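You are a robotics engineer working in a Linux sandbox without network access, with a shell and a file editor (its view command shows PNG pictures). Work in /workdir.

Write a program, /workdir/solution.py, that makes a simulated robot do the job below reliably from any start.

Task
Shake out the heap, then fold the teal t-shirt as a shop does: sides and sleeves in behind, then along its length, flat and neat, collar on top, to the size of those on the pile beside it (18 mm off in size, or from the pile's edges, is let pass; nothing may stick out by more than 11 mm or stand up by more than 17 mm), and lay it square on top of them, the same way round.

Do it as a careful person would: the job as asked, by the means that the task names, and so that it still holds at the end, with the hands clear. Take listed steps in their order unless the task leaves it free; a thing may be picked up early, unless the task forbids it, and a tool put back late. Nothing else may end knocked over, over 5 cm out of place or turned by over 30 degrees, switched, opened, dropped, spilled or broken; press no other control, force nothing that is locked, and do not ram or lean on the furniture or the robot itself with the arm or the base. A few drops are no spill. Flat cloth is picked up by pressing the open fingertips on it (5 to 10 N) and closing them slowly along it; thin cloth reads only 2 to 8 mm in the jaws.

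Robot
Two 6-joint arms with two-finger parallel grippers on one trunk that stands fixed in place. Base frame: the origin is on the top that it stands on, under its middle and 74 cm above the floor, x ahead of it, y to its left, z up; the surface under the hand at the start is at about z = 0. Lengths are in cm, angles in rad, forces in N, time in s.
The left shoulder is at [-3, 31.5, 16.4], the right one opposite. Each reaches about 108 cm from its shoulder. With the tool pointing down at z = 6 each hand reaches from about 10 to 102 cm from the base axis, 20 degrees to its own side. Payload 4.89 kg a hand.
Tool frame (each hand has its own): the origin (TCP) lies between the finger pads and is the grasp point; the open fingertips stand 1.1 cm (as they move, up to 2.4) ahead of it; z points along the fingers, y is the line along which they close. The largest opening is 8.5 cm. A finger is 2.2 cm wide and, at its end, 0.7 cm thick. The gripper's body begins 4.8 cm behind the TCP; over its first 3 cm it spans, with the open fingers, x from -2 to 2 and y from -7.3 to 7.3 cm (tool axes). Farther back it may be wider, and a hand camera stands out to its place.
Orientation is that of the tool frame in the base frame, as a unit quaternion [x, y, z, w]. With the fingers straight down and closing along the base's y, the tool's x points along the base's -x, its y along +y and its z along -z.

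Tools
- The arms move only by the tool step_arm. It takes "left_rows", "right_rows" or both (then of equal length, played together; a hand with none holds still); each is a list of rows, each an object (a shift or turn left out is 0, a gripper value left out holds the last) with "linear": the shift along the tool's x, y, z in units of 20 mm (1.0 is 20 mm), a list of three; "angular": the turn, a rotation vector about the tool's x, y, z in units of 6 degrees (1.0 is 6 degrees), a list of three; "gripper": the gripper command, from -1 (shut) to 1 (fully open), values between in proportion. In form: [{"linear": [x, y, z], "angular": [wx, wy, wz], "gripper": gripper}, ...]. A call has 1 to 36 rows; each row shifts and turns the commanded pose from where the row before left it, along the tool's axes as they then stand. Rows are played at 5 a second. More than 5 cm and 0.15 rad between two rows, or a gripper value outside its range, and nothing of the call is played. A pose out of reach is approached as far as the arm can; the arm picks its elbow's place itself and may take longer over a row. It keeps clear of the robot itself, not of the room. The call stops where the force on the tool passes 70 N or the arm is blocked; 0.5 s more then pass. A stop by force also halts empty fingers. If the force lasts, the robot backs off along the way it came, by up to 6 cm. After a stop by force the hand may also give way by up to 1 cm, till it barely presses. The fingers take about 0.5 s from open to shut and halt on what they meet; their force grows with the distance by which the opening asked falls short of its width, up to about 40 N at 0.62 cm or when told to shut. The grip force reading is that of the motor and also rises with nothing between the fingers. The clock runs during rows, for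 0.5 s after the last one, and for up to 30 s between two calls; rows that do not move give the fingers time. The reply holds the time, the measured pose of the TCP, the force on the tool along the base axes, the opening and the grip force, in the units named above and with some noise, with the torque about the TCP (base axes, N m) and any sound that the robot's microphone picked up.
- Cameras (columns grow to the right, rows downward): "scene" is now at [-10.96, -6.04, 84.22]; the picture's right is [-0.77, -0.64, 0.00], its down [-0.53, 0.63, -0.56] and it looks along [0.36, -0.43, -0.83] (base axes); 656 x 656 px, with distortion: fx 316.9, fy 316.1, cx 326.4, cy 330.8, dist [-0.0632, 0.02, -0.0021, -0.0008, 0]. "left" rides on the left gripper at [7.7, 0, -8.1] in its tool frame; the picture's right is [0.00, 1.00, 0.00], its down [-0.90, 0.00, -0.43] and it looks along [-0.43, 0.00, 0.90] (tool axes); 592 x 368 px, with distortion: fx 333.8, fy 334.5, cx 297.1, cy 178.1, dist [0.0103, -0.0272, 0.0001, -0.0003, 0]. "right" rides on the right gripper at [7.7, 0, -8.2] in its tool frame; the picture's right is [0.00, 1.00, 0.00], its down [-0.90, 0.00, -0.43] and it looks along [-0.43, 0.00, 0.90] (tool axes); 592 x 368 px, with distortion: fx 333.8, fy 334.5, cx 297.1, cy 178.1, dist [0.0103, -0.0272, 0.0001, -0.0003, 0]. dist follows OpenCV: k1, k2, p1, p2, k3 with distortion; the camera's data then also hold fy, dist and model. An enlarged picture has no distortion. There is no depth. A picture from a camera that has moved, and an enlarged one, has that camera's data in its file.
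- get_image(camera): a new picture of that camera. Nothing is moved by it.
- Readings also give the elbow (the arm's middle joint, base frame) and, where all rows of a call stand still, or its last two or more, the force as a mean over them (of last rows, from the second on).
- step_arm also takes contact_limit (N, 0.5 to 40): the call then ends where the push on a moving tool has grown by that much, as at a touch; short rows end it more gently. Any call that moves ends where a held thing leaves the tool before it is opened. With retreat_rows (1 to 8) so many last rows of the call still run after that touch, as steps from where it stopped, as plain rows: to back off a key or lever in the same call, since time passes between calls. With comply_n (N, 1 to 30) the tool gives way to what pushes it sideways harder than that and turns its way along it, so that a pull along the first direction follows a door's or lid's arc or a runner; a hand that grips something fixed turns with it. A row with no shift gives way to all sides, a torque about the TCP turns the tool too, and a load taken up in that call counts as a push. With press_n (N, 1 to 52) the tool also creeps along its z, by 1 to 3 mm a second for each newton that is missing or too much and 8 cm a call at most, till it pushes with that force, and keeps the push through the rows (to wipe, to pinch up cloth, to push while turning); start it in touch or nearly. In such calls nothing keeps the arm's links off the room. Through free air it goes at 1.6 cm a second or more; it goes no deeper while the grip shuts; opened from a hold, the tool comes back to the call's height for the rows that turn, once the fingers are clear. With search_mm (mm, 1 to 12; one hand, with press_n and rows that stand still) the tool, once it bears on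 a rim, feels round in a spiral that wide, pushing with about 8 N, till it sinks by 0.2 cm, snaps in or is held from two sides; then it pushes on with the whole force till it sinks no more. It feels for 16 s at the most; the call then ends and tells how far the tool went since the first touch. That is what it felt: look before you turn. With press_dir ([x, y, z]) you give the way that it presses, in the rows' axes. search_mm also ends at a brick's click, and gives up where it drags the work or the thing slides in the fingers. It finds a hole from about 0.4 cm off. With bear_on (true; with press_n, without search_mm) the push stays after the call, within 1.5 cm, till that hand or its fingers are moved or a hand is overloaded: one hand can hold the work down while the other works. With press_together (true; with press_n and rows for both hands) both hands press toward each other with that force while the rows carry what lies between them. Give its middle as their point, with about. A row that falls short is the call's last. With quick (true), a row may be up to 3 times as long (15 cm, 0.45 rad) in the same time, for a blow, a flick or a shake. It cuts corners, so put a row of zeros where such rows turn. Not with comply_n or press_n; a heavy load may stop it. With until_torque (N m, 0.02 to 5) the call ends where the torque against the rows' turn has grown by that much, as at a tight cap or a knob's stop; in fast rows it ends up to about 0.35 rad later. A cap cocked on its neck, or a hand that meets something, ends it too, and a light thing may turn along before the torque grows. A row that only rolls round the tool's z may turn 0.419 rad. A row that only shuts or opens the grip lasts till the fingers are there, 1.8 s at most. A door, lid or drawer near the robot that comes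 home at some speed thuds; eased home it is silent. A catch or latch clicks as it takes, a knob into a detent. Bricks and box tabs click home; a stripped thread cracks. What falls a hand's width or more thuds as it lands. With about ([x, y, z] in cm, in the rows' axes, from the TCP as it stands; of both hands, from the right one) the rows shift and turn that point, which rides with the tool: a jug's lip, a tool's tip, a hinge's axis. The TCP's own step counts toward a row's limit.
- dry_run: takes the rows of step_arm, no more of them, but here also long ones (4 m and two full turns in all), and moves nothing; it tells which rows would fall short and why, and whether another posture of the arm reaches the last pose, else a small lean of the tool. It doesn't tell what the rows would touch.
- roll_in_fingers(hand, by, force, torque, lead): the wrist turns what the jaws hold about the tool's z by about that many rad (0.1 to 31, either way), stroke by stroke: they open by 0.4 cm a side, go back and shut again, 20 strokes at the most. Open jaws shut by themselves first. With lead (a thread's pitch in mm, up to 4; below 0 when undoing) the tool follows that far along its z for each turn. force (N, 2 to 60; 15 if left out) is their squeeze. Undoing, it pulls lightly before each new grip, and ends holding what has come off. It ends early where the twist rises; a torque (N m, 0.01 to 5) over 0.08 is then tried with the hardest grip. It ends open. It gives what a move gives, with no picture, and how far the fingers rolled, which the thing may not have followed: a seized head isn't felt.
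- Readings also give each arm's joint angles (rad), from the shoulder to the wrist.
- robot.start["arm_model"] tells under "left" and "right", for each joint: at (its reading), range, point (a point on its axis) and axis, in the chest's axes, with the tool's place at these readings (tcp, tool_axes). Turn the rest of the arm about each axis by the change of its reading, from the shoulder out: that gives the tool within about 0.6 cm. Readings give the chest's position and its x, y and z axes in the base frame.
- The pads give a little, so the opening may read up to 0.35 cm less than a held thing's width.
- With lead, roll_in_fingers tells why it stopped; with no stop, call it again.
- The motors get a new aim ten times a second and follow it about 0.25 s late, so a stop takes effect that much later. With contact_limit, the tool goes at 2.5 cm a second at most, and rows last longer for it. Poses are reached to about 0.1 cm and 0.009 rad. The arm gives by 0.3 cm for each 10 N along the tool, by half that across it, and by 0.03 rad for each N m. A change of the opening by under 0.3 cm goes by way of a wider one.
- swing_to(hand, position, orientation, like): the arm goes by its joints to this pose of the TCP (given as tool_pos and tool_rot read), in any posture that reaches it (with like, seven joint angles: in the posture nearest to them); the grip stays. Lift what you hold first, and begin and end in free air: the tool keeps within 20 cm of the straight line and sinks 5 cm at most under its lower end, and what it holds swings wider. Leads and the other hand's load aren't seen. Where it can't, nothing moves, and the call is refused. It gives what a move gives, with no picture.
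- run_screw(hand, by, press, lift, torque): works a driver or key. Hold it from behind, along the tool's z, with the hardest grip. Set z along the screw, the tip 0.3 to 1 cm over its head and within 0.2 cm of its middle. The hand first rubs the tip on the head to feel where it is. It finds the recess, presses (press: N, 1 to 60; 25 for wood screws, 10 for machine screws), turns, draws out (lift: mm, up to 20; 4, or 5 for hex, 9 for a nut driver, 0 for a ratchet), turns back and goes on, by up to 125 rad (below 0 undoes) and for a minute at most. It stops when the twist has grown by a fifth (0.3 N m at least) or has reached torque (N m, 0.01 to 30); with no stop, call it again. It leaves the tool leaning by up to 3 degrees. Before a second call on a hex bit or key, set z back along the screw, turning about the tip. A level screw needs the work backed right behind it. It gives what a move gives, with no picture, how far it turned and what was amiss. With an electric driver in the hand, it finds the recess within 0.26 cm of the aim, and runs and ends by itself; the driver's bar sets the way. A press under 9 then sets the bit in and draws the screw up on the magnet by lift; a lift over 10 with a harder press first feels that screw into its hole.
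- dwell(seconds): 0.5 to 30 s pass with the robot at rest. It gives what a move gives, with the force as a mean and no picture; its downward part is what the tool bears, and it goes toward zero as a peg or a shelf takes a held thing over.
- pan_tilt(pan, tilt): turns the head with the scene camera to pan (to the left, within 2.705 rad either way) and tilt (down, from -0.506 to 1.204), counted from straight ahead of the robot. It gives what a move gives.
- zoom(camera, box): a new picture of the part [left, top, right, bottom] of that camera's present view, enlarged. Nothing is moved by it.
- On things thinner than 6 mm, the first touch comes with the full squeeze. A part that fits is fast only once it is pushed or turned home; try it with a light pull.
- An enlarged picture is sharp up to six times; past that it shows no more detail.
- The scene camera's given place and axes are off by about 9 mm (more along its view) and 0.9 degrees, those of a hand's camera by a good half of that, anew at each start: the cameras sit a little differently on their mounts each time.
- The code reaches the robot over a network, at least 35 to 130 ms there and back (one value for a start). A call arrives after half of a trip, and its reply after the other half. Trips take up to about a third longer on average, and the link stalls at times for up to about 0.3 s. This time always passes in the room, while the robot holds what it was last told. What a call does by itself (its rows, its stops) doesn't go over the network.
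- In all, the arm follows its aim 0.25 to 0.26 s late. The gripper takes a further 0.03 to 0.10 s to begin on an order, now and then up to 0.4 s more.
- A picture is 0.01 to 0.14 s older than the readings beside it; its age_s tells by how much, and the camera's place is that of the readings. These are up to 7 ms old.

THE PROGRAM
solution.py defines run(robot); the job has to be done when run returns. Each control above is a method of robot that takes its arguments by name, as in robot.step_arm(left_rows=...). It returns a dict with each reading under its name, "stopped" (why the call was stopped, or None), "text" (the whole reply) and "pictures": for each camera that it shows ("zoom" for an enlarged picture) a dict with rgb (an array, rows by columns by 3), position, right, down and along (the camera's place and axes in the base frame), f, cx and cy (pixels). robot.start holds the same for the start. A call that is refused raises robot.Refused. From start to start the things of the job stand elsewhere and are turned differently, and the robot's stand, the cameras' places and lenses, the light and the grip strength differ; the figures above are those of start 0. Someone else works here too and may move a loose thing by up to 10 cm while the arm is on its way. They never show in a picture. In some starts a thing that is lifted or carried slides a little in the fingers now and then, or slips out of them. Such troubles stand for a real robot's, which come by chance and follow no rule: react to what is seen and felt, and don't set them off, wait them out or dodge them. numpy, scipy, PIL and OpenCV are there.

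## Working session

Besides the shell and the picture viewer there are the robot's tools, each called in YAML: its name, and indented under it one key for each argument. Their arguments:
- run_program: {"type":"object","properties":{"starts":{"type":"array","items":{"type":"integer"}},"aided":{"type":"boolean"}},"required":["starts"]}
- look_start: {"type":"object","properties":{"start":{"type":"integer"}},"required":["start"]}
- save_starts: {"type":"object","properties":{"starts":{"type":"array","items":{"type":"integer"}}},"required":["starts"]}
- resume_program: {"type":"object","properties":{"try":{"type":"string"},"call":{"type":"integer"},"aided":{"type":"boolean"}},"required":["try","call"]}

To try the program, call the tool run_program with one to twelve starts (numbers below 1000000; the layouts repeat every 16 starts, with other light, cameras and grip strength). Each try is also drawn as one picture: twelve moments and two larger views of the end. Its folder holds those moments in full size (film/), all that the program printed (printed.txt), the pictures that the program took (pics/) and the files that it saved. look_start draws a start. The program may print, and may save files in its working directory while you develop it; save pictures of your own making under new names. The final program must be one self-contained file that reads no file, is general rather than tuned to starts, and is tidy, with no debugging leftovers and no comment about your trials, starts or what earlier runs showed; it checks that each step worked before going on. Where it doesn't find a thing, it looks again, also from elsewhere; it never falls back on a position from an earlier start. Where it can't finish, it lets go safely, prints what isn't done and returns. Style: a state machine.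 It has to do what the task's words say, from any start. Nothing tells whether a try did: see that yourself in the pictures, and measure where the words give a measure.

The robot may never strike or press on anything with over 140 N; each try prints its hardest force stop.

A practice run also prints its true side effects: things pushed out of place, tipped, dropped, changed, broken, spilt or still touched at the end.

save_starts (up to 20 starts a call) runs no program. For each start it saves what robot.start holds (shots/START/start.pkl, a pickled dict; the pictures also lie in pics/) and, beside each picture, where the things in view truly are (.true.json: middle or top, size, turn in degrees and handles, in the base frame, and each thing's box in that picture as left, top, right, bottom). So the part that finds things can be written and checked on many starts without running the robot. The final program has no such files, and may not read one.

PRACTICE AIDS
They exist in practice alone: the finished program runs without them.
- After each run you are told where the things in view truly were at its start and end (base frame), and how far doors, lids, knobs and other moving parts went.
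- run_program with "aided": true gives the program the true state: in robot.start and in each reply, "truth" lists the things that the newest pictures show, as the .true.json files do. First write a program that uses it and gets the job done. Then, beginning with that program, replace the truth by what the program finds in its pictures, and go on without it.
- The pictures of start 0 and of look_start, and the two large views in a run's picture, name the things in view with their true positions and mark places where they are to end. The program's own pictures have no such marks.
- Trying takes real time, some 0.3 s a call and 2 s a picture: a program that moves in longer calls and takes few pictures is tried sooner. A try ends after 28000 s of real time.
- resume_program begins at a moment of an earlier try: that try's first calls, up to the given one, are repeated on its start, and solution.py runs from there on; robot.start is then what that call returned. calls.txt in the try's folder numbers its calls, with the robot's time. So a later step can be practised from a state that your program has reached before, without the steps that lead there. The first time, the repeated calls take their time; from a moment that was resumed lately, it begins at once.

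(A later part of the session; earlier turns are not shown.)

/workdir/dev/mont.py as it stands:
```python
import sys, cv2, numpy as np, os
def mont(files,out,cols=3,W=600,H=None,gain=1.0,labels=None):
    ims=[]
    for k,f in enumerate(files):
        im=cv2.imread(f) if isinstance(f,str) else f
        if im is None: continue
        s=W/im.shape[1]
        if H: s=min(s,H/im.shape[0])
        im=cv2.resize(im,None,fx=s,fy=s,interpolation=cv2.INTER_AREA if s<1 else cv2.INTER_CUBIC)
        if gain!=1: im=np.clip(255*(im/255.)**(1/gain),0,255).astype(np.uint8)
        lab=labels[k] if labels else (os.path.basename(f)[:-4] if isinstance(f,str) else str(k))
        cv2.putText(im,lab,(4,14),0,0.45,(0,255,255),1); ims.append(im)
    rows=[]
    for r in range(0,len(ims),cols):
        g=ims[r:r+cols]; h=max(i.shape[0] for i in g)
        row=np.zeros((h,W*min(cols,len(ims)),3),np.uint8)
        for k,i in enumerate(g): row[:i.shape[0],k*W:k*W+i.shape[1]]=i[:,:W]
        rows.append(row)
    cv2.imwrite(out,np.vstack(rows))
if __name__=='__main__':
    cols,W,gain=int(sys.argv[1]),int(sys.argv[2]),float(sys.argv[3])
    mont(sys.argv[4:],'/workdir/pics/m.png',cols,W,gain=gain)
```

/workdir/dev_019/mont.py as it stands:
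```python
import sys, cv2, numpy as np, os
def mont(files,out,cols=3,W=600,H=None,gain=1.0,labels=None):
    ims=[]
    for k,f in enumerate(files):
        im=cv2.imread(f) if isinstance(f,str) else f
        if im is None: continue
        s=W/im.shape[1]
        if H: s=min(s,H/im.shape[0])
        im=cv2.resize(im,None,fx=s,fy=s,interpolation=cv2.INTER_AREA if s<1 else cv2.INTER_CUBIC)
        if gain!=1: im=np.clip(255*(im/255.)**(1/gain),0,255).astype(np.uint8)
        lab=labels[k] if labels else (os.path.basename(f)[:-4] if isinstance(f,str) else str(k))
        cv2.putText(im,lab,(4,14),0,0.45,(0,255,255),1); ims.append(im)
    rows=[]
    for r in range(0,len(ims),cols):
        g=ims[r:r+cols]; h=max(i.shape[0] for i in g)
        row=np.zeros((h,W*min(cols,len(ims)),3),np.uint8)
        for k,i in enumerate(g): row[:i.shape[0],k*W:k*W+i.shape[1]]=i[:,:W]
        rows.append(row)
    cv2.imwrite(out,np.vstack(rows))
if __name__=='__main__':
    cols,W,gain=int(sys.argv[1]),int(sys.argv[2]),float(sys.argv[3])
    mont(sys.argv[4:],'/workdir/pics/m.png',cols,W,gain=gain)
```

```bash
cd /workdir; cat dev/p3_job.py | head -300
```

```text
# ------------------------------------------------------------- state machine

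TABLE = Plan((2, -48), (70, 48), 0.25)
ROOM = Plan((-25, -100), (70, 100), 0.5)
OVERVIEW = (130, 150, 530, 480)
HANG_VIEW = (130, 20, 530, 420)
PILE_HEIGHT = 4.1
PILE_RIM = 0.4
PAIRS = ((("hem", 1), ("hem", -1)), (("cuff", 1), ("cuff", -1)), (("side", 1), ("cuff", 1)), (("side", -1), ("cuff", -1)))
MOST_VISITS = {"shake_out": 14, "spread": 20, "fold_first_side": 5, "stack": 6, "recover": 14, "survey": 4,
               "return_pile": 6, "pick_up": 16, "inspect": 40}


class Job:
    """Each state is a method that does one step, checks it and returns the next state."""

    def __init__(self, robot):
        self.worker = Worker(robot)
        self.random = np.random.default_rng(1)
        self.visits = Counter()
        self.resume = self.survey
        self.home = self.pile = self.pile_hand = None
        self.pile_moved = self.stacked = False
        self.holder, self.by_corner, self.hung_by, self.span = None, False, None, None
        self.shirt = self.centre = self.axis = None
        self.rehangs = 0

    def run(self):
        state = self.survey
        while state:
            name = state.__name__
            self.visits[name] += 1
            if self.visits[name] > MOST_VISITS.get(name, 12):
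                state = self.give_up
            print("%.0f s: %s" % (self.worker.reading["time_s"], state.__name__))
            try:
                state = state()
            except (Setback, self.worker.robot.Refused) as setback:
                print("  setback:", setback)
                state = self.recover

    # ---- looking

    def overview(self, z=0.5):
        shirt = see_shirt(self.worker.picture("scene", OVERVIEW), TABLE, z)
        if shirt is None:
            raise Setback("the shirt is not in front of the robot")
        return shirt

    def side_view(self, hand):
        self.worker.fast({hand: pose((43, SIDE[hand] * 26), 42, 90 * SIDE[hand], (0, -18 * SIDE[hand]))}).go()
        return self.worker.picture(hand)

    def views(self):
        """Pictures of the whole table, taken one at a time for as long as more are asked for."""
        yield self.worker.picture("scene")
        for hand in reversed(HANDS):
            yield self.side_view(hand)
        for pan in (-0.9, 0.9):
            self.worker.call("pan_tilt", pan=pan, tilt=1.0)
            picture = self.worker.picture("scene")
            self.worker.call("pan_tilt", pan=0.0, tilt=1.1)
            yield picture

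    def find(self, what, see, z):
        for picture in self.views():
            patch = see(picture, ROOM, z)
            if patch:
                return patch.centre
        raise Setback("the %s is nowhere to be seen" % what)

    def inward(self, hand, xy):
        """The way to lean over a place: ahead, or also inward where it lies close inside the arm's base."""
        away = xy - self.worker.base[hand]
        return -45 * SIDE[hand] if away[1] * SIDE[hand] < -12 and away[0] < 14 else 0

    def close_look(self, what, see, hand, xy, z):
        for _ in range(4):
            room = min(82, self.worker.side_wall[hand] - 17)
            place = np.clip(xy, (-4, -room), (self.worker.wall - 16, room))
            picture = self.worker.picture_from_above(hand, place, self.inward(hand, place), 20)
            patch = see(picture, Plan.around(xy, 30, 0.15), z)
            if patch is None:
                xy = self.find(what, see, z)
            elif np.linalg.norm(patch.centre - xy) > 2.5:
                xy = patch.centre
            else:
                return patch
        raise Setback("no clear view of the " + what)

    def look_at_pile(self, xy):
        z = PILE_HEIGHT - 1
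        pile = Box.fit(self.close_look("pile", see_pile, self.pile_hand, xy, z), X).grown(PILE_RIM)
        print("  pile:", pile)
        self.pile = pile
        if not self.pile_moved:
            self.home = pile

    def measure(self, see, xy, z):
        """A rectangle as the mean of two opposite views, in which the camera's own errors cancel."""
        pictures = [self.worker.picture_from_above(self.pile_hand, xy, yaw, 11) for yaw in (-90, 90)]
        patches = [see(picture, Plan.around(xy, 22, 0.12), z) for picture in pictures]
        if None in patches:
            raise Setback("the pile is not where it was put")
        boxes = [Box.fit(patch, X) for patch in patches]
        collar = np.mean([collar_score(picture, box, z + 1) for picture, box in zip(pictures, boxes)])
        return Box.mean(boxes), collar, patches

    # ---- where the pile goes

    def lane(self):
        """The y along which the pile slides to and from its home, clear of the arm's base."""
        base = self.worker.base[self.pile_hand][1]
        offset = self.home.centre[1] - base
        return base + np.sign(offset) * max(abs(offset), self.pile.width / 2 + 9.0)

    def lane_end(self):
        return min(38.0, self.worker.wall - 27)

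    def free_span(self):
        """The stretch of y in front of the robot that the pile leaves free."""
        span = [-34.0, 34.0]
        if self.pile_moved:
            side = SIDE[self.pile_hand]
            span[side > 0] = side * min(34.0, (side * self.pile.corners()[:, 1]).min())
        return span

    def pile_in_the_way(self):
        return (SIDE[self.pile_hand] * self.pile.corners()[:, 1]).min() < 25

    def slide_pile(self, goal):
        hand, pile = self.pile_hand, self.pile
        mouth = np.array([self.lane_end() - 2, self.lane()])
        path = []
        if pile.centre[0] < mouth[0] - 4:
            swing = np.sign(mouth[1] - self.worker.base[hand][1]) * 0.35 * pile.length * abs(pile.axis[1])
            path += [(np.array([pile.centre[0] + 7, mouth[1] + swing]), 0.7 * heading(pile.axis)), (mouth, 0.0)]
        if goal[0] < mouth[0] - 4:
            path += [(mouth, 0.0), (np.array([goal[0] + 6, mouth[1]]), 0.0)]
        self.pile_moved = True
        self.worker.drag(hand, pile, path + [(goal, 0.0)], PILE_HEIGHT - 1.4, toward(self.inward(hand, self.home.centre)))
        self.pile = pile.moved(goal, X)

    # ---- states: getting ready

    def survey(self):
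        worker = self.worker
        worker.call("pan_tilt", pan=0.0, tilt=1.1)
        worker.park()
        worker.wall = 45 + np.mean([table_end(worker.picture(h), np.array([45, SIDE[h] * 20]), X, 35) for h in HANDS])
        xy = self.find("pile", see_pile, PILE_HEIGHT)
        self.pile_hand = "left" if xy[1] > 0 else "right"
        side = SIDE[self.pile_hand]
        end = 40 + table_end(self.side_view(self.pile_hand), np.array([43, side * 40]), side * Y, 60)
        worker.side_wall[self.pile_hand] = end
        print("  table ends at x %.1f and y %.1f" % (worker.wall, side * end))
        self.look_at_pile(xy)
        self.resume = self.inspect
        return self.clear_table if self.pile_in_the_way() else self.pick_up

    def clear_table(self):
        """Slides the pile out of the space that the folding needs."""
        side = SIDE[self.pile_hand]
        if self.pile_moved:
            self.look_at_pile(self.pile.centre)
        y = side * min(max(side * self.lane(), 42), self.worker.side_wall[self.pile_hand] - self.pile.width / 2 - 2.6)
        self.slide_pile(np.array([self.lane_end() + 5, y]))
        self.look_at_pile(self.pile.centre)
        return self.pick_up if not self.visits["pick_up"] else self.inspect

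    # ---- states: from a heap to a flat shirt

    def take_one(self, shirt, spots, bite, **options):
        """Pinches the first of the spots that a hand can get at, the free or nearer hand first."""
        worker = self.worker
        for xy, out in spots:
            for hand in sorted(set(HANDS) - worker.holding, key=lambda h: -SIDE[h] * xy[1]):
                away = xy - worker.base[hand]
                across = left_of(unit(away))
                grip = worker.grip_for(hand, xy, out if np.linalg.norm(away) > 26 else across * np.sign(across @ out), bite)
                off_pile = self.pile.beyond(xy)
                if worker.can_pinch(hand, grip) and not -1.5 < off_pile < bite + 1:
                    worker.pinch({hand: grip}, shirt, PILE_HEIGHT * (off_pile < 0), **options)
                    return hand
        raise Setback("no corner of the shirt is in reach")

    def pick_up(self):
        """Takes the heap by the sharpest corner that sticks out of it."""
        worker = self.worker
        worker.park()
        xy = self.find("shirt", see_shirt, 4.0)
        hand = "left" if xy[1] > 0 else "right"
        worker.park({OTHER[hand]: ASIDE[OTHER[hand]], hand: PARK[hand]})
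        shirt = self.close_look("shirt", see_shirt, hand, xy, 2.0)
        doubt = 0.04 * (self.visits["pick_up"] - 1)
        corners = sorted(shirt.corners(), key=lambda c: c[2] + doubt * self.random.normal())
        self.holder = self.take_one(shirt, [c[:2] for c in corners], 4.0, thickness=2.0, hover=20)
        self.by_corner = False
        return self.shake_out

    def shake_out(self):
        """Shakes the shirt in one hand and draws it out along the table, so that its lowest corner lies farthest."""
        worker, hand = self.worker, self.holder
        side, lean = SIDE[hand], (0, 55 * SIDE[hand])
        ends = np.clip(np.add(self.free_span(), (8, -8)), -24, 24)
        start, end = ends[::side]
        worker.by([hand], z=9).fast({hand: pose((38, worker.at[hand][1]), 26), OTHER[hand]: ASIDE[OTHER[hand]]})
        worker.fast({hand: pose((38, ends.mean() - 6 * side), 72, 0, lean)})
        worker.shake([hand], 14)
        worker.fast({hand: pose((35, start), 61, 0, lean)}).to({hand: pose((36, end), 2.5)}, step=9, turn=0.3).go()
        worker.check_hold()
        if self.pile_in_the_way():
            worker.release({hand: side * Y}, 2)
            worker.park()
            return self.clear_table
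        return self.take_far_corner

    def take_far_corner(self):
        """The free hand takes the far corner. Two true corners are spread; else the shirt hangs by the new one."""
        worker, first = self.worker, self.holder
        shirt = self.overview()
        away = heading(-SIDE[first] * Y) + self.random.uniform(-20, 20)
        self.holder = self.take_one(shirt, [shirt.tip(toward(away + more)) for more in (0, 40, -40)], 3.0)
        if self.by_corner:
            self.hung_by, self.span = "corners", 60.0
            return self.spread
        worker.release({first: SIDE[first] * Y}, 2)
        self.by_corner = True
        return self.shake_out

    def spread(self):
        """Pulls the shirt taut between the hands, shakes it and lays it down."""
        worker, span = self.worker, self.span
        _, turn, apart = worker.pair()
        low, high = self.free_span()
        margin = min(span, 56) / 2 + 5.5
        middle = np.array([36, np.clip(0, low + margin, high - margin) if self.pile_moved else 0])
        height = 57 if span < 45 else 49
        yaws = {h: 90 * round((worker.at[h][3] - turn) / 90) for h in HANDS}
        worker.by(HANDS, z=9).both(middle, height, width=min(span - 5, apart - 1), yaws=yaws).go()
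        worker.both(middle, height, width=span + 5, step=0.5).go(contact_limit=2.5)
        worker.check_hold()
        width = worker.pair()[2] - 1
        worker.both(middle, height, width=width).shake(HANDS, 12)
        drop = np.interp(width, (40, 50, 60), (47.5, 38, 33))
        by_hem = self.hung_by == "hem" and abs(width - span - 1) < 3.5
        picture = worker.picture("scene", HANG_VIEW)
        front = colours(picture["rgb"], picture["cast"])[1].sum() > 40
        note("spread", self.hung_by, "width", width, "front", front)
        if by_hem and front:
            self.lay_across(drop)
            return self.change_hands
        self.lay_ahead(middle[1], width, drop, by_hem)
        return self.inspect

    def lay_ahead(self, y, width, drop, by_hem):
        """Lets the lower edge touch down near the robot, then lays the rest away from it."""
        worker = self.worker
        far = min(58, worker.wall - 9) if by_hem else min(19 + drop, 56, worker.wall - 10)
        near = max(far - drop - 2, 9.5 + 0.3 * max(width - 33, 0))
        worker.both((near, y), drop + 3, lean=(28, 0), step=4.8).wait().both((near, y), drop, lean=(28, 0))
        worker.both((far, y), 1.2, lean=(-12, 0), step=6)
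        if by_hem:
            worker.release(every(HANDS, X))
        else:
            worker.release({h: X if abs(nearest(worker.at[h][3], 0, 180)) > 45 else SIDE[h] * Y for h in HANDS}, 2)
        worker.park()

    def lay_across(self, drop):
        worker = self.worker
        x = min(36, worker.wall - 26.5)
        worker.both((x, 7), drop + 3, -90, lean=(0, -12), step=9).wait(2).both((x, 7), drop, -90, lean=(0, -12))
        worker.both((x, 17), drop - 11, -90, lean=(0, -26), step=6)
        worker.both((x, -16), 1.2, -90, lean=(0, 22), step=6)
        worker.release(every(HANDS, -Y), 2.5)
        worker.park()

    def change_hands(self):
        """The hem lies crosswise; taken with the hands exchanged, the shirt hangs with its back to the robot."""
        shirt = self.overview()
        hem = find_hem(shirt)
        if hem and hem[0][1][1] < -0.8 and self.take_pair(shirt, PAIRS[0], *sorted(hem, key=lambda spot: spot[0][0])):
            return self.spread
        return self.inspect

    def inspect(self):
        """Sees how the shirt lies, and either starts folding or chooses where to take it next."""
        self.resume = self.inspect
        shirt = see_shirt(self.worker.picture("scene", OVERVIEW), TABLE)
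        if shirt is None or shirt.shown < 0.75 or shirt.area < 550:
            return self.pick_up
        if self.pile_in_the_way():
            return self.clear_table if self.pile.beyond(shirt.points).min() > 1 else self.pick_up
        (flat_misfit, flat), (misfit, lie) = fit_lies(shirt)
        print("  misfit flat %.2f, folded once %.2f" % (flat_misfit, misfit))
        if flat_misfit < 0.45:
            misfit, lie = flat_misfit, flat
            if self.ready_to_fold(shirt, flat):
```

```bash
cd /workdir; cat dev/p3_job.py | tail -n +301
```

```text
                return self.fold_first_side
        if misfit < 0.6:
            handles = {key: find_handle(shirt, lie, *key) for pair in PAIRS for key in pair}
        else:
            handles = dict(zip(PAIRS[0], find_hem(shirt) or ()))
        for pair in PAIRS:
            if pair[0][0] != self.hung_by and all(handles.get(key) for key in pair):
                left, right = sorted((handles[key] for key in pair), key=lambda spot: -spot[0][1])
                if self.take_pair(shirt, pair, left, right) or self.take_pair(shirt, pair, right, left):
                    return self.spread
        spots = [handle for handle in handles.values() if handle]
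        if misfit < 0.6 and not spots:
            normal = turned(X, lie[3])
            self.holder = self.take_one(shirt, [(shirt.reach(shirt.centre, -normal, 0 * X), -normal)], 3.0)
            self.by_corner = False
            return self.shake_out
        away = 180 + self.random.uniform(-50, 50)
        spots += [shirt.tip(toward(away + more)) for more in (0, 45, -45, 90, -90)]
        self.holder, self.by_corner = self.take_one(shirt, spots, 3.0), True
        return self.shake_out

    def take_pair(self, shirt, pair, left, right):
        """Pinches two handles, if the hands can get at them this way round."""
        worker = self.worker
        turn = nearest(90 - heading(left[0] - right[0]), 0)
        grips = {h: worker.grip_for(h, *spot, later=turn) for h, spot in zip(HANDS, (left, right))}
        if (abs(turn) > 115 or np.linalg.norm(left[0] - right[0]) < 18
                or not all(worker.can_pinch(h, g) and self.pile.beyond(g.xy) > 3 for h, g in grips.items())):
            return False
        a, b = (HANDLES[name][1] * (mirror, 1) for name, mirror in pair)
        self.hung_by, self.span = pair[0][0], np.linalg.norm(a - b)
        worker.pinch(grips, shirt)
        return True

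    def ready_to_fold(self, shirt, lie):
        """Whether the shirt lies face down, collar toward the robot, with no part of it tucked in."""
        centre, axis = body_frame(shirt, lie)
        if shirt.front is not None or axis[0] > -0.95 or abs(centre[1]) > 4:
            return False
        outs = [s * left_of(axis) for s in (1, -1)]

        def extent(d, offset):
            return (shirt.reach(centre, d, offset) - centre) @ d

        sides = [extent(out, v * axis) for out in outs for v in (-20, -12, -4)]
        hem = [extent(-axis, 14 * out) for out in outs]
        shoulders = [extent(axis, 8.3 * out) for out in outs]
        sleeves = [((shirt.outline - centre) @ out).max() for out in outs]
        note("flat", centre, axis, "sides", np.array(sides), "hem", np.array(hem), "shoulders", np.array(shoulders), "sleeves", np.array(sleeves))
        slack = min(self.rehangs, 3) * 0.5
        self.rehangs += 1
        self.shirt, self.centre, self.axis = shirt, centre, axis
        return (min(sides) > 16.2 - slack and min(hem) > 22.7 - slack and min(shoulders) > 21.7 - slack
                and np.ptp(shoulders) < 1.6 + slack and min(sleeves) > 20.5 - slack)

    # ---- states: folding

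    def fold_side(self, hand, taper):
        """Folds in the side and sleeve by this hand, drawing the sleeve on until the fold is seen to be in place."""
        worker, shirt, centre, axis, other = self.worker, self.shirt, self.centre, self.axis, OTHER[hand]
        out, line = -SIDE[hand] * left_of(axis), self.pile.width / 2 - 0.3
        offsets = shirt.outline - centre
        sleeve = max((offsets @ axis)[(offsets @ (out + 0.3 * axis)).argmax()] - 1.8, 9)
        grips = {hand: Grip(shirt.reach(centre, out, -20 * axis), out, jaw_yaw(out, 0), 2.5),
                 other: Grip(shirt.reach(centre, out, sleeve * axis), out, jaw_yaw(out, 180 * SIDE[hand]), 2.5)}
        edges = worker.pinch(grips, shirt)
        ends = {h: edges[h] + out * (g.bite - 2 * ((g.xy - centre) @ out - line - 0.3)) for h, g in grips.items()}
        ends[hand] -= 2 * taper * out
        worker.arc(ends, {hand: 1.2, other: 1.4 if hand == "right" else 2.2}, 10)
        worker.go()
        held = self.overview(0.8)
        excess = np.percentile([(held.reach(centre, out, v * axis) - centre) @ out for v in range(6, 17, 2)], 60) - line
        note("excess", excess)
        worker.by([other], -out * np.clip(2 * excess, 0, 7), step=2.5)
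        worker.release(every(HANDS, -out))
        worker.fast({h: pose(worker.at[h][:2] + (12 * (h != hand), 12 * SIDE[h]), 28, g.yaw / 2) for h, g in grips.items()})
        worker.park()
        self.shirt = self.overview(0.8)
        return out, line

    def fold_first_side(self):
        out, line = self.fold_side("right", 0.3)
        distance, slope, bulge = self.shirt.side(self.centre, out, self.axis, (-21, 19))
        print("  first fold %.1f from its line, slope %.3f, bulge %.1f" % (distance - line, slope, bulge))
        if abs(distance - line) > 1.5 or abs(slope) > 0.075 or bulge > 1.0:
            raise Setback("the first side is not folded cleanly")
        self.centre, self.axis = self.centre + out * (distance - line), unit(self.axis + slope * out)
        return self.fold_second_side

    def fold_second_side(self):
        out, line = self.fold_side("left", 0.9)
        note("second", line, *[np.array(self.shirt.side(self.centre, s * out, self.axis, (-21, 19))).round(3).tolist() for s in (1, -1)])
        strip = Box.fit(self.shirt, self.axis)
        print("  strip:", strip)
        if abs(strip.width - self.pile.width + 0.4) > 1.8 or strip.bulge > 1.4 or strip.length < 44:
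            raise Setback("the sides are not folded cleanly")
        return self.fold_length

    def corner_spots(self, shirt, box, d, inset):
        """For each hand the point on a folded piece's end toward d that lies the inset from its side."""
        spots = {}
        for hand in HANDS:
            out = left_of(d) * np.sign(left_of(d)[1]) * SIDE[hand]
            side = (shirt.reach(box.centre, out, d * (box.length / 2 - 5.5)) - box.centre) @ out
            spots[hand] = shirt.reach(box.centre, d, out * (side - inset))
        return spots

    def fold_length(self):
        """Folds the hem up to the shoulders."""
        worker, shirt = self.worker, self.shirt
        strip = Box.fit(shirt, self.axis)
        axis, bite = strip.axis, 2.5
        hem, shoulders = ({h: Grip(xy, -axis, jaw_yaw(axis, -90 * SIDE[h]), bite)
                           for h, xy in self.corner_spots(shirt, strip, s * axis, 2.2).items()} for s in (-1, 1))
        ends = worker.locate(shoulders, shirt, thickness=0.6)
        edges = worker.pinch(hem, shirt, thickness=0.6)
        middle = (ends["left"] + ends["right"]) / 2 - (bite - 1.3) * axis
        worker.arc({h: middle + (edges[h] - edges[OTHER[h]]) / 2 for h in HANDS}, every(HANDS, 2.4), 12)
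        worker.release(every(HANDS, axis))
        worker.park()
        self.folded_piece()
        self.resume = self.fetch_pile
        return self.fetch_pile

    def folded_piece(self):
        """Looks at the shirt folded on the table; one that is not of the pile's size must be spread again."""
        resume, self.resume = self.resume, self.inspect
        self.shirt = self.overview(1.3)
        piece = Box.fit(self.shirt, self.axis)
        print("  folded shirt:", piece)
        if abs(piece.width - self.pile.width - 0.4) > 1.8 or abs(piece.length - self.pile.length - 0.8) > 1.9 or piece.bulge > 1.4:
            raise Setback("the folded shirt is not neat")
        self.resume = resume
        return piece

    # ---- states: onto the pile

    def fetch_pile(self):
        """Slides the pile next to the folded shirt, where both hands reach it."""
        side = SIDE[self.pile_hand]
        beside = (side * self.shirt.outline[:, 1]).max() + 2.4 + self.pile.width / 2
        goal = np.array([self.lane_end(), side * beside])
        self.look_at_pile(self.pile.centre)
        if np.linalg.norm(self.pile.centre - goal) > 2.5:
            self.slide_pile(goal)
        top, collar, _ = self.measure(see_pile, goal, PILE_HEIGHT - 1)
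        self.pile = top.grown(PILE_RIM)
        print("  pile:", self.pile)
        note("collar", collar)
        self.worker.park()
        if collar < 0.8:
            print("  the pile's collar faces the robot, and the shirt cannot be turned over that way")
            return self.give_up
        if np.linalg.norm(self.pile.centre - goal) > 3.5 or self.pile.axis[0] < 0.97:
            raise Setback("the pile did not come along")
        return self.stack

    def stack(self):
        """Lifts the folded shirt by its open end and turns it over onto the pile, collar up."""
        worker, pile = self.worker, self.pile
        piece = self.folded_piece()
        axis = piece.axis
        spots = self.corner_spots(self.shirt, piece, axis, 2.4)
        tips = (self.shirt.outline @ axis).max()
        grips = {h: Grip(spots[h], axis, jaw_yaw(axis, -90 * SIDE[h]), np.clip(4.8 + spots[h] @ axis - tips, 3.4, 5),
                         10 * axis + 5 * SIDE[h] * Y) for h in HANDS}
        worker.pinch(grips, self.shirt, thickness=1.0, press=16)
        self.resume = self.inspect
        middle, turn, _ = worker.pair()
        held = np.mean([g.xy - g.bite * axis for g in grips.values()], 0) - piece.centre
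        drop = held @ axis + piece.length / 2
        worker.both(middle - 0.35 * drop * axis, 0.6 * drop, turn, step=2.8)
        worker.both(middle - 0.8 * drop * axis, drop + 8, turn, step=4.5)
        turn += nearest(heading(pile.axis) - heading(-axis), 0)
        goal = pile.centre + pile.axis * (held @ axis) - left_of(pile.axis) * (held @ left_of(axis))
        start = goal - pile.axis * (drop + 0.8)
        lean = np.array([25, -8 * SIDE[self.pile_hand]])
        worker.both(start, drop + 8, turn, lean=lean, step=4.5).wait(2).go()
        worker.check_hold()
        worker.both(start, drop + PILE_HEIGHT, turn, lean=lean, step=4.5)
        for s in np.linspace(0, 1, 9)[1:]:
            worker.both(start + (goal - start) * s, PILE_HEIGHT + 2 + (drop - 2) * (1 - s ** 1.5), turn,
                        lean=lean * (1 - 0.8 * s, 1), step=8)
        worker.release(every(HANDS, pile.axis))
        worker.park()
        return self.check_stack

    def check_stack(self):
        pile = self.pile
        top, collar, patches = self.measure(see_shirt, pile.centre, PILE_HEIGHT + 1.2)
        note("collar", collar, [p.front for p in patches])
        print("  on the pile:", top)
        off = abs(pile.beyond(top.corners())).max()
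        print("  %.1f from the pile's edges" % off)
        self.worker.park()
        if off > 2.5 or top.bulge > 1.5 or all(patch.front is None for patch in patches):
            raise Setback("the shirt does not lie square on the pile")
        self.stacked, self.resume = True, self.return_pile
        self.push_pile_home()
        return self.finish

    def push_pile_home(self):
        hand, pile, worker = self.pile_hand, self.pile, self.worker
        lane = self.lane()
        if abs(lane - pile.centre[1]) > 3.5:
            back = Y * np.sign(pile.centre[1] - lane)
            edge = pile.centre + 0.7 * X + back * pile.width / 2
            worker.push(hand, edge, edge + Y * (lane - pile.centre[1]), [heading(back)] * 2)
            self.locate_stack(np.array([pile.centre[0], lane]))
        pile = self.pile
        goal = np.array([self.home.centre[0] + 1.0, lane])
        if pile.centre[0] - goal[0] > 2:
            angles = [heading(pile.axis), np.clip(heading(self.home.axis), -8, 8) / 2]
            ends = [centre + (pile.length / 2 + 1.2) * toward(angle) for centre, angle in zip((pile.centre, goal), angles)]
            worker.push(hand, *ends, angles)
            self.locate_stack(goal)

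    def locate_stack(self, xy):
        top = Box.fit(self.close_look("pile", see_shirt, self.pile_hand, xy, PILE_HEIGHT + 1.2), self.pile.axis)
        print("  pile:", top)
        self.pile = self.pile.moved(top.centre, top.axis)

    def return_pile(self):
        self.locate_stack(self.pile.centre)
        self.push_pile_home()
        return self.finish

    def finish(self):
        if np.linalg.norm(self.pile.centre - self.home.centre) > 4:
            raise Setback("the pile is not back in its place")
        self.worker.by([self.pile_hand], 10 * X, 6).go()
        print("Done: the folded shirt lies on the pile, and the pile is in its place.")

    # ---- states: when things go wrong

    def recover(self):
        self.worker.let_go(PILE_HEIGHT * self.pile_moved)
        if min(self.worker.reading[h + "_opening"] for h in HANDS) < OPEN / 2:
            print("  a gripper no longer opens")
            return self.give_up
        return self.resume

    def give_up(self):
        """Lets go, and puts the pile back if it can."""
        try:
            self.worker.let_go(PILE_HEIGHT * self.pile_moved)
            if self.pile_moved and not self.stacked:
                self.look_at_pile(self.pile.centre)
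                self.slide_pile(self.home.centre)
                self.worker.park()
        except (Setback, self.worker.robot.Refused) as setback:
            print("  setback:", setback)
        print("Not done: " + ("the pile is not back in its place." if self.stacked else "the shirt is not folded and on the pile."))


def run(robot):
    Job(robot).run()
```

```bash
cd /workdir; cat dev/p1_see.py; ls runs/021_start39 | grep -v pkl | tail -30; cat dev/ms.sh
```

```text
# -------------------------------------------------------------------- seeing

WOOD = np.array([0.24, -0.42])


def project(picture, points):
    ray = points - picture["position"]
    depth = ray @ picture["along"]
    seen = depth > 0.5 * np.linalg.norm(ray, axis=-1)
    x, y = (ray @ picture[axis] / np.where(seen, depth, 1e3) for axis in ("right", "down"))
    if picture.get("dist") is not None:
        k1, k2, p1, p2, k3 = picture["dist"]
        r = x * x + y * y
        scale = 1 + k1 * r + k2 * r ** 2 + k3 * r ** 3
        x, y = (x * scale + 2 * p1 * x * y + p2 * (r + 2 * x * x),
                y * scale + 2 * p2 * x * y + p1 * (r + 2 * y * y))
    pixels = np.stack([picture["f"] * x + picture["cx"], picture.get("fy", picture["f"]) * y + picture["cy"]], -1)
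    return np.where(seen[..., None], pixels, -9).astype(np.float32)


class Plan:
    """A level grid onto which pictures are redrawn as if seen from straight above."""

    def __init__(self, low, high, cell):
        self.low, self.cell = np.array(low, float), cell
        self.xy = np.stack(np.meshgrid(*(np.arange(a, b, cell) for a, b in zip(low, high)), indexing="ij"), -1)

    @classmethod
    def around(cls, xy, radius, cell):
        return cls(np.subtract(xy, radius), np.add(xy, radius + 1e-6), cell)

    def view(self, picture, z):
        pixels = project(picture, np.dstack([self.xy, np.full(self.xy.shape[:2], z)]))
        return cv2.remap(picture["rgb"], pixels[..., 0], pixels[..., 1], cv2.INTER_LINEAR)

    def sample(self, field, xy):
        return ndimage.map_coordinates(field, np.moveaxis((xy - self.low) / self.cell, -1, 0), order=1, mode="nearest")

    def distance(self, mask):
        """Distance to the mask's outline, below zero inside it."""
        inside, outside = (cv2.distanceTransform(m.astype(np.uint8), cv2.DIST_L2, cv2.DIST_MASK_PRECISE)
                           for m in (mask, ~mask))
        return np.clip(np.where(mask, 0.5 - inside, outside - 0.5) * self.cell, -99, 99)


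def chroma(rgb, cast=(0.0, 0.0)):
    """Red and blue against green, on a log scale, and the green itself."""
    red, green, blue = np.moveaxis(cv2.GaussianBlur(rgb.astype(np.float32), (0, 0), 0.8) + 2, -1, 0)
    return np.log(red / green) - cast[0], np.log(blue / green) - cast[1], green


def colour_cast(picture):
    """How far this camera's colours are off, judged by the wood in front of the robot."""
    red, blue, _ = chroma(Plan((15, -40), (54, 40), 0.5).view(picture, 0))
    wood = (red > 0.06) & (red < 0.42) & (blue < -0.2)
    return np.array([np.median(red[wood]), np.median(blue[wood])]) - WOOD if wood.sum() > 200 else np.zeros(2)


def morph(mask, operation, size):
    return cv2.morphologyEx(mask.astype(np.uint8), operation, np.ones((size, size), np.uint8)) > 0


def main_parts(mask):
    labels, count = ndimage.label(morph(mask, cv2.MORPH_OPEN, 3))
    sizes = np.bincount(labels.ravel())[1:]
    return np.isin(labels, 1 + np.flatnonzero(sizes > 0.08 * sizes.max())) if count else labels > 0


def colours(rgb, cast):
    """Masks of the teal shirt, of the yellow print on its front, of the pile's orange top and of bare wood."""
    red, blue, green = chroma(rgb, cast)
    teal = morph(main_parts((red + blue < -0.46) & (red < -0.3)), cv2.MORPH_DILATE, 5) & (red < -0.15)
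    yellow = np.zeros_like(teal)
    if teal.any():
        bright = green > 1.18 * np.median(green[teal])
        labels, _ = ndimage.label(morph(bright & (blue < -0.64) & (red > -0.05) & (red < 0.38), cv2.MORPH_OPEN, 3))
        yellow = np.isin(labels, labels[morph(teal, cv2.MORPH_DILATE, 7) & (labels > 0)])
        teal = ndimage.binary_fill_holes(morph(teal | yellow, cv2.MORPH_CLOSE, 5))
    orange = (red > 0.38) & (red - blue > 0.96) & ~teal
    if orange.any():
        orange = main_parts(orange & (red > np.percentile(red[orange], 70) - 0.14))
    return teal, yellow, ndimage.binary_fill_holes(orange), (red > 0.1) & (blue < -0.22) & ~teal & ~orange


class Patch:
    """What a picture shows of a thing, in plan. Its edge is the part of its outline that nothing hides."""

    def __init__(self, plan, mask, ground):
        self.plan, self.mask = plan, mask
        self.points = plan.xy[mask]
        self.area = len(self.points) * plan.cell ** 2
        self.centre = self.points.mean(0)
        self.outside = plan.distance(mask)
        self.off_ground = plan.distance(ground)
        contours = cv2.findContours(mask.astype(np.uint8), cv2.RETR_EXTERNAL, cv2.CHAIN_APPROX_NONE)[0]
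        self.outline = np.vstack(contours)[:, 0, ::-1] * plan.cell + plan.low
        self.edge = self.outline[plan.sample(self.off_ground, self.outline) < 0.9]
        self.shown = len(self.edge) / len(self.outline)
        self.front = None

    def reach(self, origin, d, offset):
        """The outline's farthest point along d, on the line that passes the origin at that offset."""
        across = unit(offset) if np.any(offset) else left_of(d)
        near = self.outline[abs((self.outline - origin - offset) @ across) < 1.1]
        if not len(near):
            raise Setback("the shirt is not where it was laid")
        return origin + offset + d * ((near - origin) @ d).max()

    def tip(self, d):
        """The outline's farthest point along d, and the way that it points."""
        along = self.outline @ d
        farthest = self.outline[along.argmax()]
        tip = self.outline[(along > along.max() - 0.4) & (np.linalg.norm(self.outline - farthest, axis=1) < 3)].mean(0)
        return tip, unit(tip - self.points[np.linalg.norm(self.points - tip, axis=1) < 6].mean(0))

    def corners(self):
        """Tips all round, with the share of their surroundings that the thing covers."""
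        tips = [self.tip(toward(angle)) for angle in range(0, 360, 15)]
        return [(xy, out, (np.linalg.norm(self.points - xy, axis=1) < 5).sum() * self.plan.cell ** 2 / (25 * np.pi))
                for xy, out in tips]

    def side(self, origin, out, axis, span):
        """A line through the outline on that side: its distance at the origin, its slope and the worst bulge."""
        stations = np.arange(*span, 1.5)
        distances = np.array([(self.reach(origin, out, axis * v) - origin) @ out for v in stations])
        undented = distances > np.percentile(distances, 70) - 2.2
        stations, distances = stations[undented], distances[undented]
        slope, distance = np.polyfit(stations, distances, 1)
        return distance, slope, (distances - distance - slope * stations).max()


def see_shirt(picture, plan, z=0.5):
    teal, yellow, orange, wood = colours(plan.view(picture, z), picture["cast"])
    if teal.sum() * plan.cell ** 2 < 8:
        return None
    shirt = Patch(plan, teal, wood | orange)
    if yellow.sum() * plan.cell ** 2 > 1.5:
        shirt.front = plan.xy[yellow].mean(0)
    return shirt


def see_pile(picture, plan, z):
    _, _, orange, wood = colours(plan.view(picture, z), picture["cast"])
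    return Patch(plan, orange, wood) if orange.sum() * plan.cell ** 2 > 25 else None


def table_end(picture, origin, d, farthest):
    """How far from the origin the wood ends along d, or the farthest if it goes on."""
    steps = np.arange(0, farthest, 0.25)
    xy = origin + steps[:, None, None] * d + np.arange(-14, 14, 0.5)[:, None] * left_of(d)
    pixels = project(picture, np.dstack([xy, np.zeros(xy.shape[:2])]))
    red, blue, _ = chroma(cv2.remap(picture["rgb"], pixels[..., 0], pixels[..., 1], cv2.INTER_LINEAR), picture["cast"])
    wood = ((red - blue > 0.54) & (red > 0.12)).mean(1) > 0.12
    ends = np.flatnonzero(morph(wood[:, None], cv2.MORPH_OPEN, 7))
    return steps[ends[-1]] if len(ends) else 0.0


class Box:
    """The rectangle that a folded piece fills; bulge tells how far anything sticks out of its sides."""

    def __init__(self, centre, axis, width, length, bulge=0.0):
        self.centre, self.axis, self.width, self.length, self.bulge = centre, axis, width, length, bulge

    @classmethod
    def fit(cls, patch, axis):
        """The rectangle whose axis lies nearest to the given one; a corner of the patch may be hidden."""
        def gaps(angle):
            outline = turned(patch.outline, -np.radians(angle))
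            return np.minimum(abs(outline - np.percentile(outline, (4, 96), axis=0)[:, None]).min((0, 2)), 1).sum()

        centre, axis = patch.centre, toward(nearest(min(range(90), key=gaps), heading(axis), 90))
        for _ in range(2):
            along, across = (patch.outline - centre) @ axis, (patch.outline - centre) @ left_of(axis)
            first, last = np.percentile(along, (1, 99))
            centre, length = centre + axis * (first + last) / 2, last - first
            left, right = (patch.side(centre, s * left_of(axis), axis, (-0.36 * length, 0.36 * length)) for s in (1, -1))
            bulge = max(across.max() - left[0], -across.min() - right[0])
            centre = centre + left_of(axis) * (left[0] - right[0]) / 2
            axis = unit(axis + left_of(axis) * (left[1] - right[1]) / 2)
        return cls(centre, axis, left[0] + right[0], length, bulge)

    @classmethod
    def mean(cls, boxes):
        parts = [np.mean([getattr(b, name) for b in boxes], 0) for name in ("centre", "axis", "width", "length", "bulge")]
        return cls(parts[0], unit(parts[1]), *parts[2:])

    def grown(self, rim):
        return Box(self.centre, self.axis, self.width + 2 * rim, self.length + 2 * rim, self.bulge)

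    def moved(self, centre, axis):
        return Box(np.asarray(centre, float), axis, self.width, self.length)

    def beyond(self, xy):
        """How far points lie outside the rectangle; below zero inside it."""
        offset = xy - self.centre
        return np.maximum(abs(offset @ self.axis) - self.length / 2, abs(offset @ left_of(self.axis)) - self.width / 2)

    def corners(self):
        return np.array([self.centre + (a * self.length * self.axis + b * self.width * left_of(self.axis)) / 2
                         for a in (1, -1) for b in (1, -1)])

    def __str__(self):
        return "%.1f x %.1f at (%.1f, %.1f) heading %.0f, bulge %.1f" % (
            self.width, self.length, *self.centre, heading(self.axis), self.bulge)


def collar_score(picture, box, z):
    """How much more the seams of a collar show at the box's forward end than at the other; above 1 if it is there."""
    plan = Plan.around(box.centre, 18, 0.15)
    shade = np.log(chroma(plan.view(picture, z))[2])
    seams = np.minimum(abs(cv2.GaussianBlur(shade, (0, 0), 1.5) - cv2.GaussianBlur(shade, (0, 0), 5)), 0.04)
    along, across = (plan.xy - box.centre) @ box.axis, (plan.xy - box.centre) @ left_of(box.axis)
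    ahead, behind = (seams[(abs(s * along - box.length / 2 + 5.5) < 3) & (abs(across) < 5)].mean() for s in (1, -1))
    return ahead / behind


# A t-shirt's outline about its middle: across, and from the hem toward the collar.
HEM, ARMPIT, CUFF_LOW, CUFF_TOP, NECK = np.array([[17.6, -23.9], [17.6, 5.4], [21.4, 4.6], [26.6, 14.2], [5.8, 24.2]])
HALF_OUTLINE = np.array([HEM, ARMPIT, CUFF_LOW, CUFF_TOP, NECK])
PATTERN = np.vstack([HALF_OUTLINE, [[0, 23.5]], HALF_OUTLINE[::-1] * (-1, 1)])
PATTERN_RIM = np.vstack([np.linspace(a, b, max(1, round(np.linalg.norm(b - a) / 3)), endpoint=False)
                         for a, b in zip(PATTERN, np.roll(PATTERN, -1, 0))])
PATTERN_PLAN = Plan.around((0, 0), 70, 0.2)
PATTERN_DISTANCE = PATTERN_PLAN.distance(cv2.fillPoly(
    np.zeros(PATTERN_PLAN.xy.shape[:2], np.uint8),
    [np.round((PATTERN - PATTERN_PLAN.low)[:, ::-1] / PATTERN_PLAN.cell).astype(np.int32)], 1) > 0)
PRINT = np.array([[0, 7.0]])
ROLL = 0.8
# Places to hold it by: the corner, the point on the edge beside it, and the way out of the cloth there.
HANDLES = {
    "hem": (HEM, HEM - 1.9 * X, -Y),
    "side": (HEM, HEM + 2 * Y, X),
    "cuff": (CUFF_TOP, CUFF_TOP + 2 * unit(CUFF_LOW - CUFF_TOP), unit(CUFF_TOP - NECK)),
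}


def laid(lie, uv):
    """Where pattern points come to lie, and how far they are on the unfolded side of the fold.

    A lie is x, y, turn (rad), the fold's normal (rad) and the fold's distance from the origin.
    """
    lie = np.asarray(lie)[..., None, :]
    normal = turned(X, lie[..., 3])
    xy = turned(uv, lie[..., 2]) + lie[..., :2]
    depth = (xy * normal).sum(-1) - lie[..., 4]
    return xy - 2 * np.minimum(depth, 0)[..., None] * normal, depth


def layers(lie, xy):
    """Distances of table points from the part that lies as it is, from the part folded over, and from the fold."""
    lie = np.asarray(lie)[..., None, :]
    normal = turned(X, lie[..., 3])
    depth = (xy * normal).sum(-1) - lie[..., 4]
    kept, folded = (PATTERN_PLAN.sample(PATTERN_DISTANCE, turned(p - lie[..., :2], -lie[..., 2]))
                    for p in (xy, xy - 2 * depth[..., None] * normal))
    return kept, folded, depth


def misfits(lie, shirt, edge):
    kept, folded, depth = layers(lie, edge)
    rim, rim_depth = laid(lie, PATTERN_RIM)
    in_view = (shirt.plan.sample(shirt.off_ground, rim) < 1.5) & (abs(rim_depth) > 1.5)
    parts = [np.maximum(np.minimum(kept, folded), ROLL - depth),
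             np.maximum(shirt.plan.sample(shirt.outside, rim), 0) * in_view]
    if shirt.front is not None:
        stray = np.linalg.norm(laid(lie, PRINT)[0] - shirt.front, axis=-1)
        parts.append(np.repeat(np.maximum(stray - 4.5, 0), len(edge) // 8, -1))
    return np.concatenate(parts, -1)


def fit_lies(shirt):
    """The flat lie and the once-folded lie that explain the outline best, each with its misfit."""
    edge = shirt.edge[np.linspace(0, len(shirt.edge) - 1, 110).astype(int)]
    turns = np.radians(np.arange(0, 360, 12))

    def cost(lie, points):
        return np.mean(np.sqrt(1 + np.minimum(misfits(lie, shirt, points) ** 2, 64)) - 1, -1)

    def refined(lie, free):
        steps = np.diag([0.1, 0.1, 0.004, 0.002, 0.1])[:free]

        def slopes(x):
            ahead, behind = (misfits(np.r_[x, lie[free:]] + s * steps, shirt, edge) for s in (1, -1))
            return ((ahead - behind) / (2 * steps.sum(1)[:, None])).T

        x = optimize.least_squares(lambda x: misfits(np.r_[x, lie[free:]], shirt, edge), lie[:free], slopes,
                                   loss="soft_l1", x_scale=[1, 1, 0.04, 0.04, 1][:free], max_nfev=25).x
        return cost(np.r_[x, lie[free:]], edge), np.r_[x, lie[free:]]

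    def best(guesses, count, free):
        chosen = []
        for lie in guesses[np.argsort(cost(guesses, edge[::3]))[:60]]:
            if len(chosen) < count and all(abs(nearest(lie[2] - c[2], 0, 2 * np.pi)) > 0.3 for c in chosen):
                chosen.append(lie)
        return [refined(lie, free) for lie in chosen]

    flat = best(np.array([[*shirt.centre, turn, 0, -200] for turn in turns]), 2, 3)
    folded = []
    hull = cv2.approxPolyDP(cv2.convexHull(shirt.outline.astype(np.float32)), 1.2, True)[:, 0].astype(float)
    for a, b in sorted(zip(hull, np.roll(hull, -1, 0)), key=lambda ends: -np.linalg.norm(ends[1] - ends[0]))[:3]:
        along = unit(b - a)
        normal = left_of(along) * np.sign(left_of(along) @ (shirt.centre - a))
        foot = a + along * (along @ (shirt.centre - a))
        folded += best(np.array([[*(foot + along * i + normal * j), turn, np.radians(heading(normal)), normal @ a - ROLL]
                                 for i in range(-9, 10, 3) for j in range(0, 25, 3) for turn in turns]), 4, 5)
    return [min(fits, key=lambda fit: fit[0]) for fits in (flat, folded)]


def body_frame(shirt, lie):
    """Middle of a flat shirt and the way to its collar, going by the body alone, since sleeves lie as they like."""
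    def distances(x, points):
        return PATTERN_PLAN.sample(PATTERN_DISTANCE, turned(points - x[:2], -x[2]))

    x = lie[:3]
    for _ in range(3):
        u, v = turned(shirt.edge - x[:2], -x[2]).T
        body = shirt.edge[((v > -19) & (v < 3)) | ((abs(v) > 17) & (abs(u) < 14))]
        x = optimize.least_squares(distances, x, "3-point", loss="soft_l1", f_scale=0.3, x_scale=[1, 1, 0.05],
                                   args=(body,)).x
    return x[:2], turned(Y, x[2])


def find_handle(shirt, lie, name, mirror):
    """The point on the outline at a handle and the way out there; None if other cloth lies over or under it."""
    corner, point, out = (np.multiply(v, (mirror, 1)) for v in HANDLES[name])
    (corner, point, inner, deep), depth = laid(lie, np.array([corner, point, point - out, point - 4 * out]))
    if abs(depth[1]) < 7:
        along = left_of(turned(X, lie[3]))
        tip, out = shirt.tip(along * np.sign(along @ (point - shirt.centre)))
        return (tip, out) if np.linalg.norm(tip - point) < 9 else None
    kept, folded, _ = layers(lie, np.array([point, deep]))
    near = shirt.outline[np.linalg.norm(shirt.outline - point, axis=1) < 6.5]
    if (folded if depth[1] > 0 else kept).min() < 0.5 or len(near) < 8:
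        return None
    out = unit(point - inner)
    point = point + near[(near @ unit(out + unit(corner - point))).argmax()] - corner
    ahead = near[abs((near - point) @ left_of(out)) < 0.8]
    return point + out * ((ahead - point) @ out).max(initial=0), out


def find_hem(shirt):
    """Handles at an end of the outline that is as wide and as square as a hem; None if there is no such end."""
    rim = np.array([(0, u) for u in range(-15, 16, 3)] + [(-v, s * HEM[0]) for s in (1, -1) for v in range(3, 22, 3)])
    ends = []
    for angle in range(0, 360, 2):
        along, across = turned(shirt.outline, -np.radians(angle)).T
        near = across[along > along.max() - 8]
        middle = np.array([along.max() - 0.4, (near.max() + near.min()) / 2])
        misfit = abs(shirt.plan.sample(shirt.outside, turned(middle + rim, np.radians(angle)))).mean()
        ends.append((misfit, angle, turned(middle, np.radians(angle))))
    misfit, angle, middle = min(ends, key=lambda end: end[0])
    out = toward(angle)
    if misfit < 0.7:
        return [(shirt.reach(middle, out, s * HANDLES["hem"][1][0] * left_of(out)), out) for s in (1, -1)]
    return None
048_overview_s.jpg
049_aim_l.jpg
050_aim_r.jpg
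051_aim_l.jpg
052_aim_r.jpg
053_overview_s.jpg
054_above_r.jpg
055_above_r.jpg
056_above_r.jpg
057_overview_s.jpg
058_aim_l.jpg
059_aim_r.jpg
060_stack_pinch_s.jpg
061_stack_stack_s.jpg
062_stack_release_s.jpg
063_above_r.jpg
064_above_r.jpg
065_above_r.jpg
066_views_s.jpg
067_side_view_r.jpg
068_side_view_l.jpg
069_views_s.jpg
070_views_s.jpg
calls.txt
film
film.png
log.txt
pics
printed.txt
solution.py
#!/bin/bash
# ms.sh run pattern out cols W
cd /workdir; python3 dev/mont.py ${4:-6} ${5:-320} 1.3 $(ls runs/$1/*.jpg | grep -E "$2"); cp pics/m.png pics/$3.png
```

```bash
cd /workdir; python3 dev/mont.py 4 480 1.2 $(for s in 35 39 41 45; do ls runs/021_start$s/*stack_pinch_s.jpg | head -1;  ls runs/021_start$s/*stack_stack_s.jpg | head -1; ls runs/021_start$s/*stack_release_s.jpg | head -1; f=$(ls runs/021_start$s/*stack_release_s.jpg | head -1); n=$(basename $f | cut -c1-3); ls runs/021_start$s/$(printf %03d $((10#$n+1)))*.jpg; done); cp pics/m.png pics/st1.png; grep -n -A32 'stack$' runs/021_start39/log.txt | head -60 | cut -c1-230
```

```text
252:>> 282 s: stack
253-   pic 057_overview_s #169
254->>   folded shirt: 21.5 x 24.5 at (25.9, -2.4) heading -176, bulge 0.2
255-  T piece teal t-shirt [26.2,-3.6,1.2] [[36.2,7.6,1.2],[13.3,5.6,2.4],[17.1,-15.1,1.5],[37.6,-13.5,1.9]] 3.7
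256-  T piece folded orang [37.8,-27.0,3.1] [21.5,24.4,2.1] -91.0 0 [2.1,4.1]
257-  T piece folded grey  [38.7,-28.0,1.0] [21.5,24.4,2.1] -94.0 0 [-0.2,2.2]
258-#170 locate<pinch t 284.4 r2821 | 14.1 5.6 14.3 F -0.4 0.6 0.4 o8.5 g0 | 16.0 -11.7 13.8 F -0.5 -0.2 0.5 o8.51 g0
259-   pic 058_aim_l #171
260-  - aim left [-1.4 -0.8] 0.14
261-   pic 059_aim_r #172
262-  - aim right [-0.8 -1. ] 0.10
263-#173 pinch<stack t 286.6 r2830 | 14.3 4.4 0.9 F -0.4 0.9 0.4 o4.45 g0 | 16.4 -12.2 1.1 F -0.3 -0.5 0.1 o4.44 g0
264-#174 pinch<stack t 289.1 r2869 | 16.5 4.3 0.4 F -1.8 -0.9 15.5 o0.34 g44 | 18.6 -11.9 0.4 F -3.1 1.5 12.4 o0.34 g44
265-   pic 060_stack_pinch_s #175
266-#176 stack<run t 293.9 r2946 | 24.0 -18.8 27.4 F 0.5 -0.8 -0.4 o0.29 g43 | 24.8 -35.3 27.5 F 0.0 -0.2 -1.0 o0.34 g44
267-   pic 061_stack_stack_s #177
268-#178 release<stack t 296.7 r3008 | 44.6 -19.0 6.2 F -0.3 -0.6 1.0 o0.29 g44 | 45.1 -35.7 6.1 F -0.7 0.9 -0.3 o0.34 g44
269-   pic 062_stack_release_s #179
270-#180 release<stack t 299.1 r3047 | 49.7 -19.3 14.1 F 0.2 -0.9 0.5 o3.0 g0 | 50.3 -36.0 14.2 F -0.9 0.0 0.0 o3.03 g0
271-#181 park<stack t 301.5 r3050 | 46.3 19.9 41.9 F -1.1 -0.5 0.6 o8.51 g0 | 46.2 -20.0 41.9 F 0.0 0.3 -0.6 o8.49 g0
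272:>> 302 s: check_stack
273-#182 picture_from_above<measure t 303.3 r3051 | 37.5 -29.3 29.8 F 0.2 0.5 -0.3 o8.49 g0
274-   pic 063_above_r #183
275-#184 picture_from_above<measure t 306.1 r3054 | 37.7 -25.0 30.0 F 0.3 -0.1 -1.1 o8.49 g0
276-   pic 064_above_r #185
277-  T measure teal t-shirt [33.4,-31.1,5.9] [[47.3,-17.2,5.0],[22.8,-24.7,7.6],[26.1,-37.4,6.5],[49.5,-33.9,5.9]] 11.3
278-  T measure folded orang [37.8,-27.0,3.1] [21.5,24.4,2.1] -91.0 0 [2.1,4.1]
279-  T measure folded grey  [38.7,-28.0,1.0] [21.5,24.4,2.1] -94.0 0 [-0.2,2.2]
280-  - collar 0.97 [None, None]
281->>   on the pile: 21.6 x 29.1 at (34.6, -29.4) heading 9, bulge 0.5
282->>   7.1 from the pile's edges
283-#186 park<check_stack t 308.9 r3058 | 45.9 20.0 42.1 F -0.1 0.5 -0.9 o8.51 g0 | 45.9 -20.1 42.0 F -0.5 0.2 -0.2 o8.49 g0
284->>   setback: the shirt does not lie square on the pile
285->> 309 s: recover
286-#187 let_go<recover t 311.0 r3059 | 45.9 20.1 48.0 F 0.6 -0.7 -0.2 o4.02 g0 | 46.1 -20.1 48.1 F -0.1 0.7 0.8 o4.02 g0
287-#188 park<let_go t 312.3 r3060 | 45.9 20.0 42.1 F 0.6 -0.1 -1.1 o8.5 g0 | 46.0 -20.0 41.9 F 0.6 -0.1 0.4 o8.5 g0
288->> 312 s: inspect
289->> 312 s: give_up
290-#189 let_go<give_up t 314.3 r3061 | 45.9 19.9 48.0 F 1.0 0.0 -0.5 o4.02 g0 | 45.9 -20.2 47.7 F -0.3 0.4 -0.3 o3.99 g0
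291-#190 park<let_go t 315.6 r3062 | 45.9 19.9 42.0 F -0.4 0.9 -0.9 o8.53 g0 | 45.9 -20.0 41.9 F 0.7 0.5 0.7 o8.53 g0
292-#191 picture_from_above<close_look t 316.8 r3064 | 39.5 -27.1 29.9 F -0.2 0.2 0.4 o8.53 g0
293-   pic 065_above_r #192
294-   pic 066_views_s #193
295-#194 side_view<views t 318.9 r3068 | 43.3 -26.0 42.2 F 0.4 0.6 -0.9 o8.53 g0
296-   pic 067_side_view_r #195
297-#196 side_view<views t 320.7 r3071 | 43.0 26.0 41.9 F 0.6 -0.3 -0.5 o8.53 g0
298-   pic 068_side_view_l #197
299-#198 views<find t 322.6 r3074 | 43.0 26.0 41.9 F -1.1 -0.6 -0.6 o8.53 g0 | 43.3 -26.0 42.2 F -0.1 0.1 -0.5 o8.53 g0
300-   pic 069_views_s #199
301-#200 views<find t 324.5 r3078 | 43.0 26.0 41.9 F 0.2 0.1 0.9 o8.53 g0 | 43.3 -26.0 42.2 F -0.5 0.4 0.3 o8.53 g0
302-#201 views<find t 326.2 r3078 | 43.0 26.0 41.9 F 0.1 -0.8 1.5 o8.53 g0 | 43.3 -26.0 42.2 F -0.7 -0.2 0.3 o8.53 g0
303-   pic 070_views_s #202
304-#203 views<find t 328.1 r3082 | 43.0 26.0 41.9 F 0.1 -0.2 -0.5 o8.53 g0 | 43.3 -26.0 42.2 F 0.0 0.0 0.1 o8.53 g0
```

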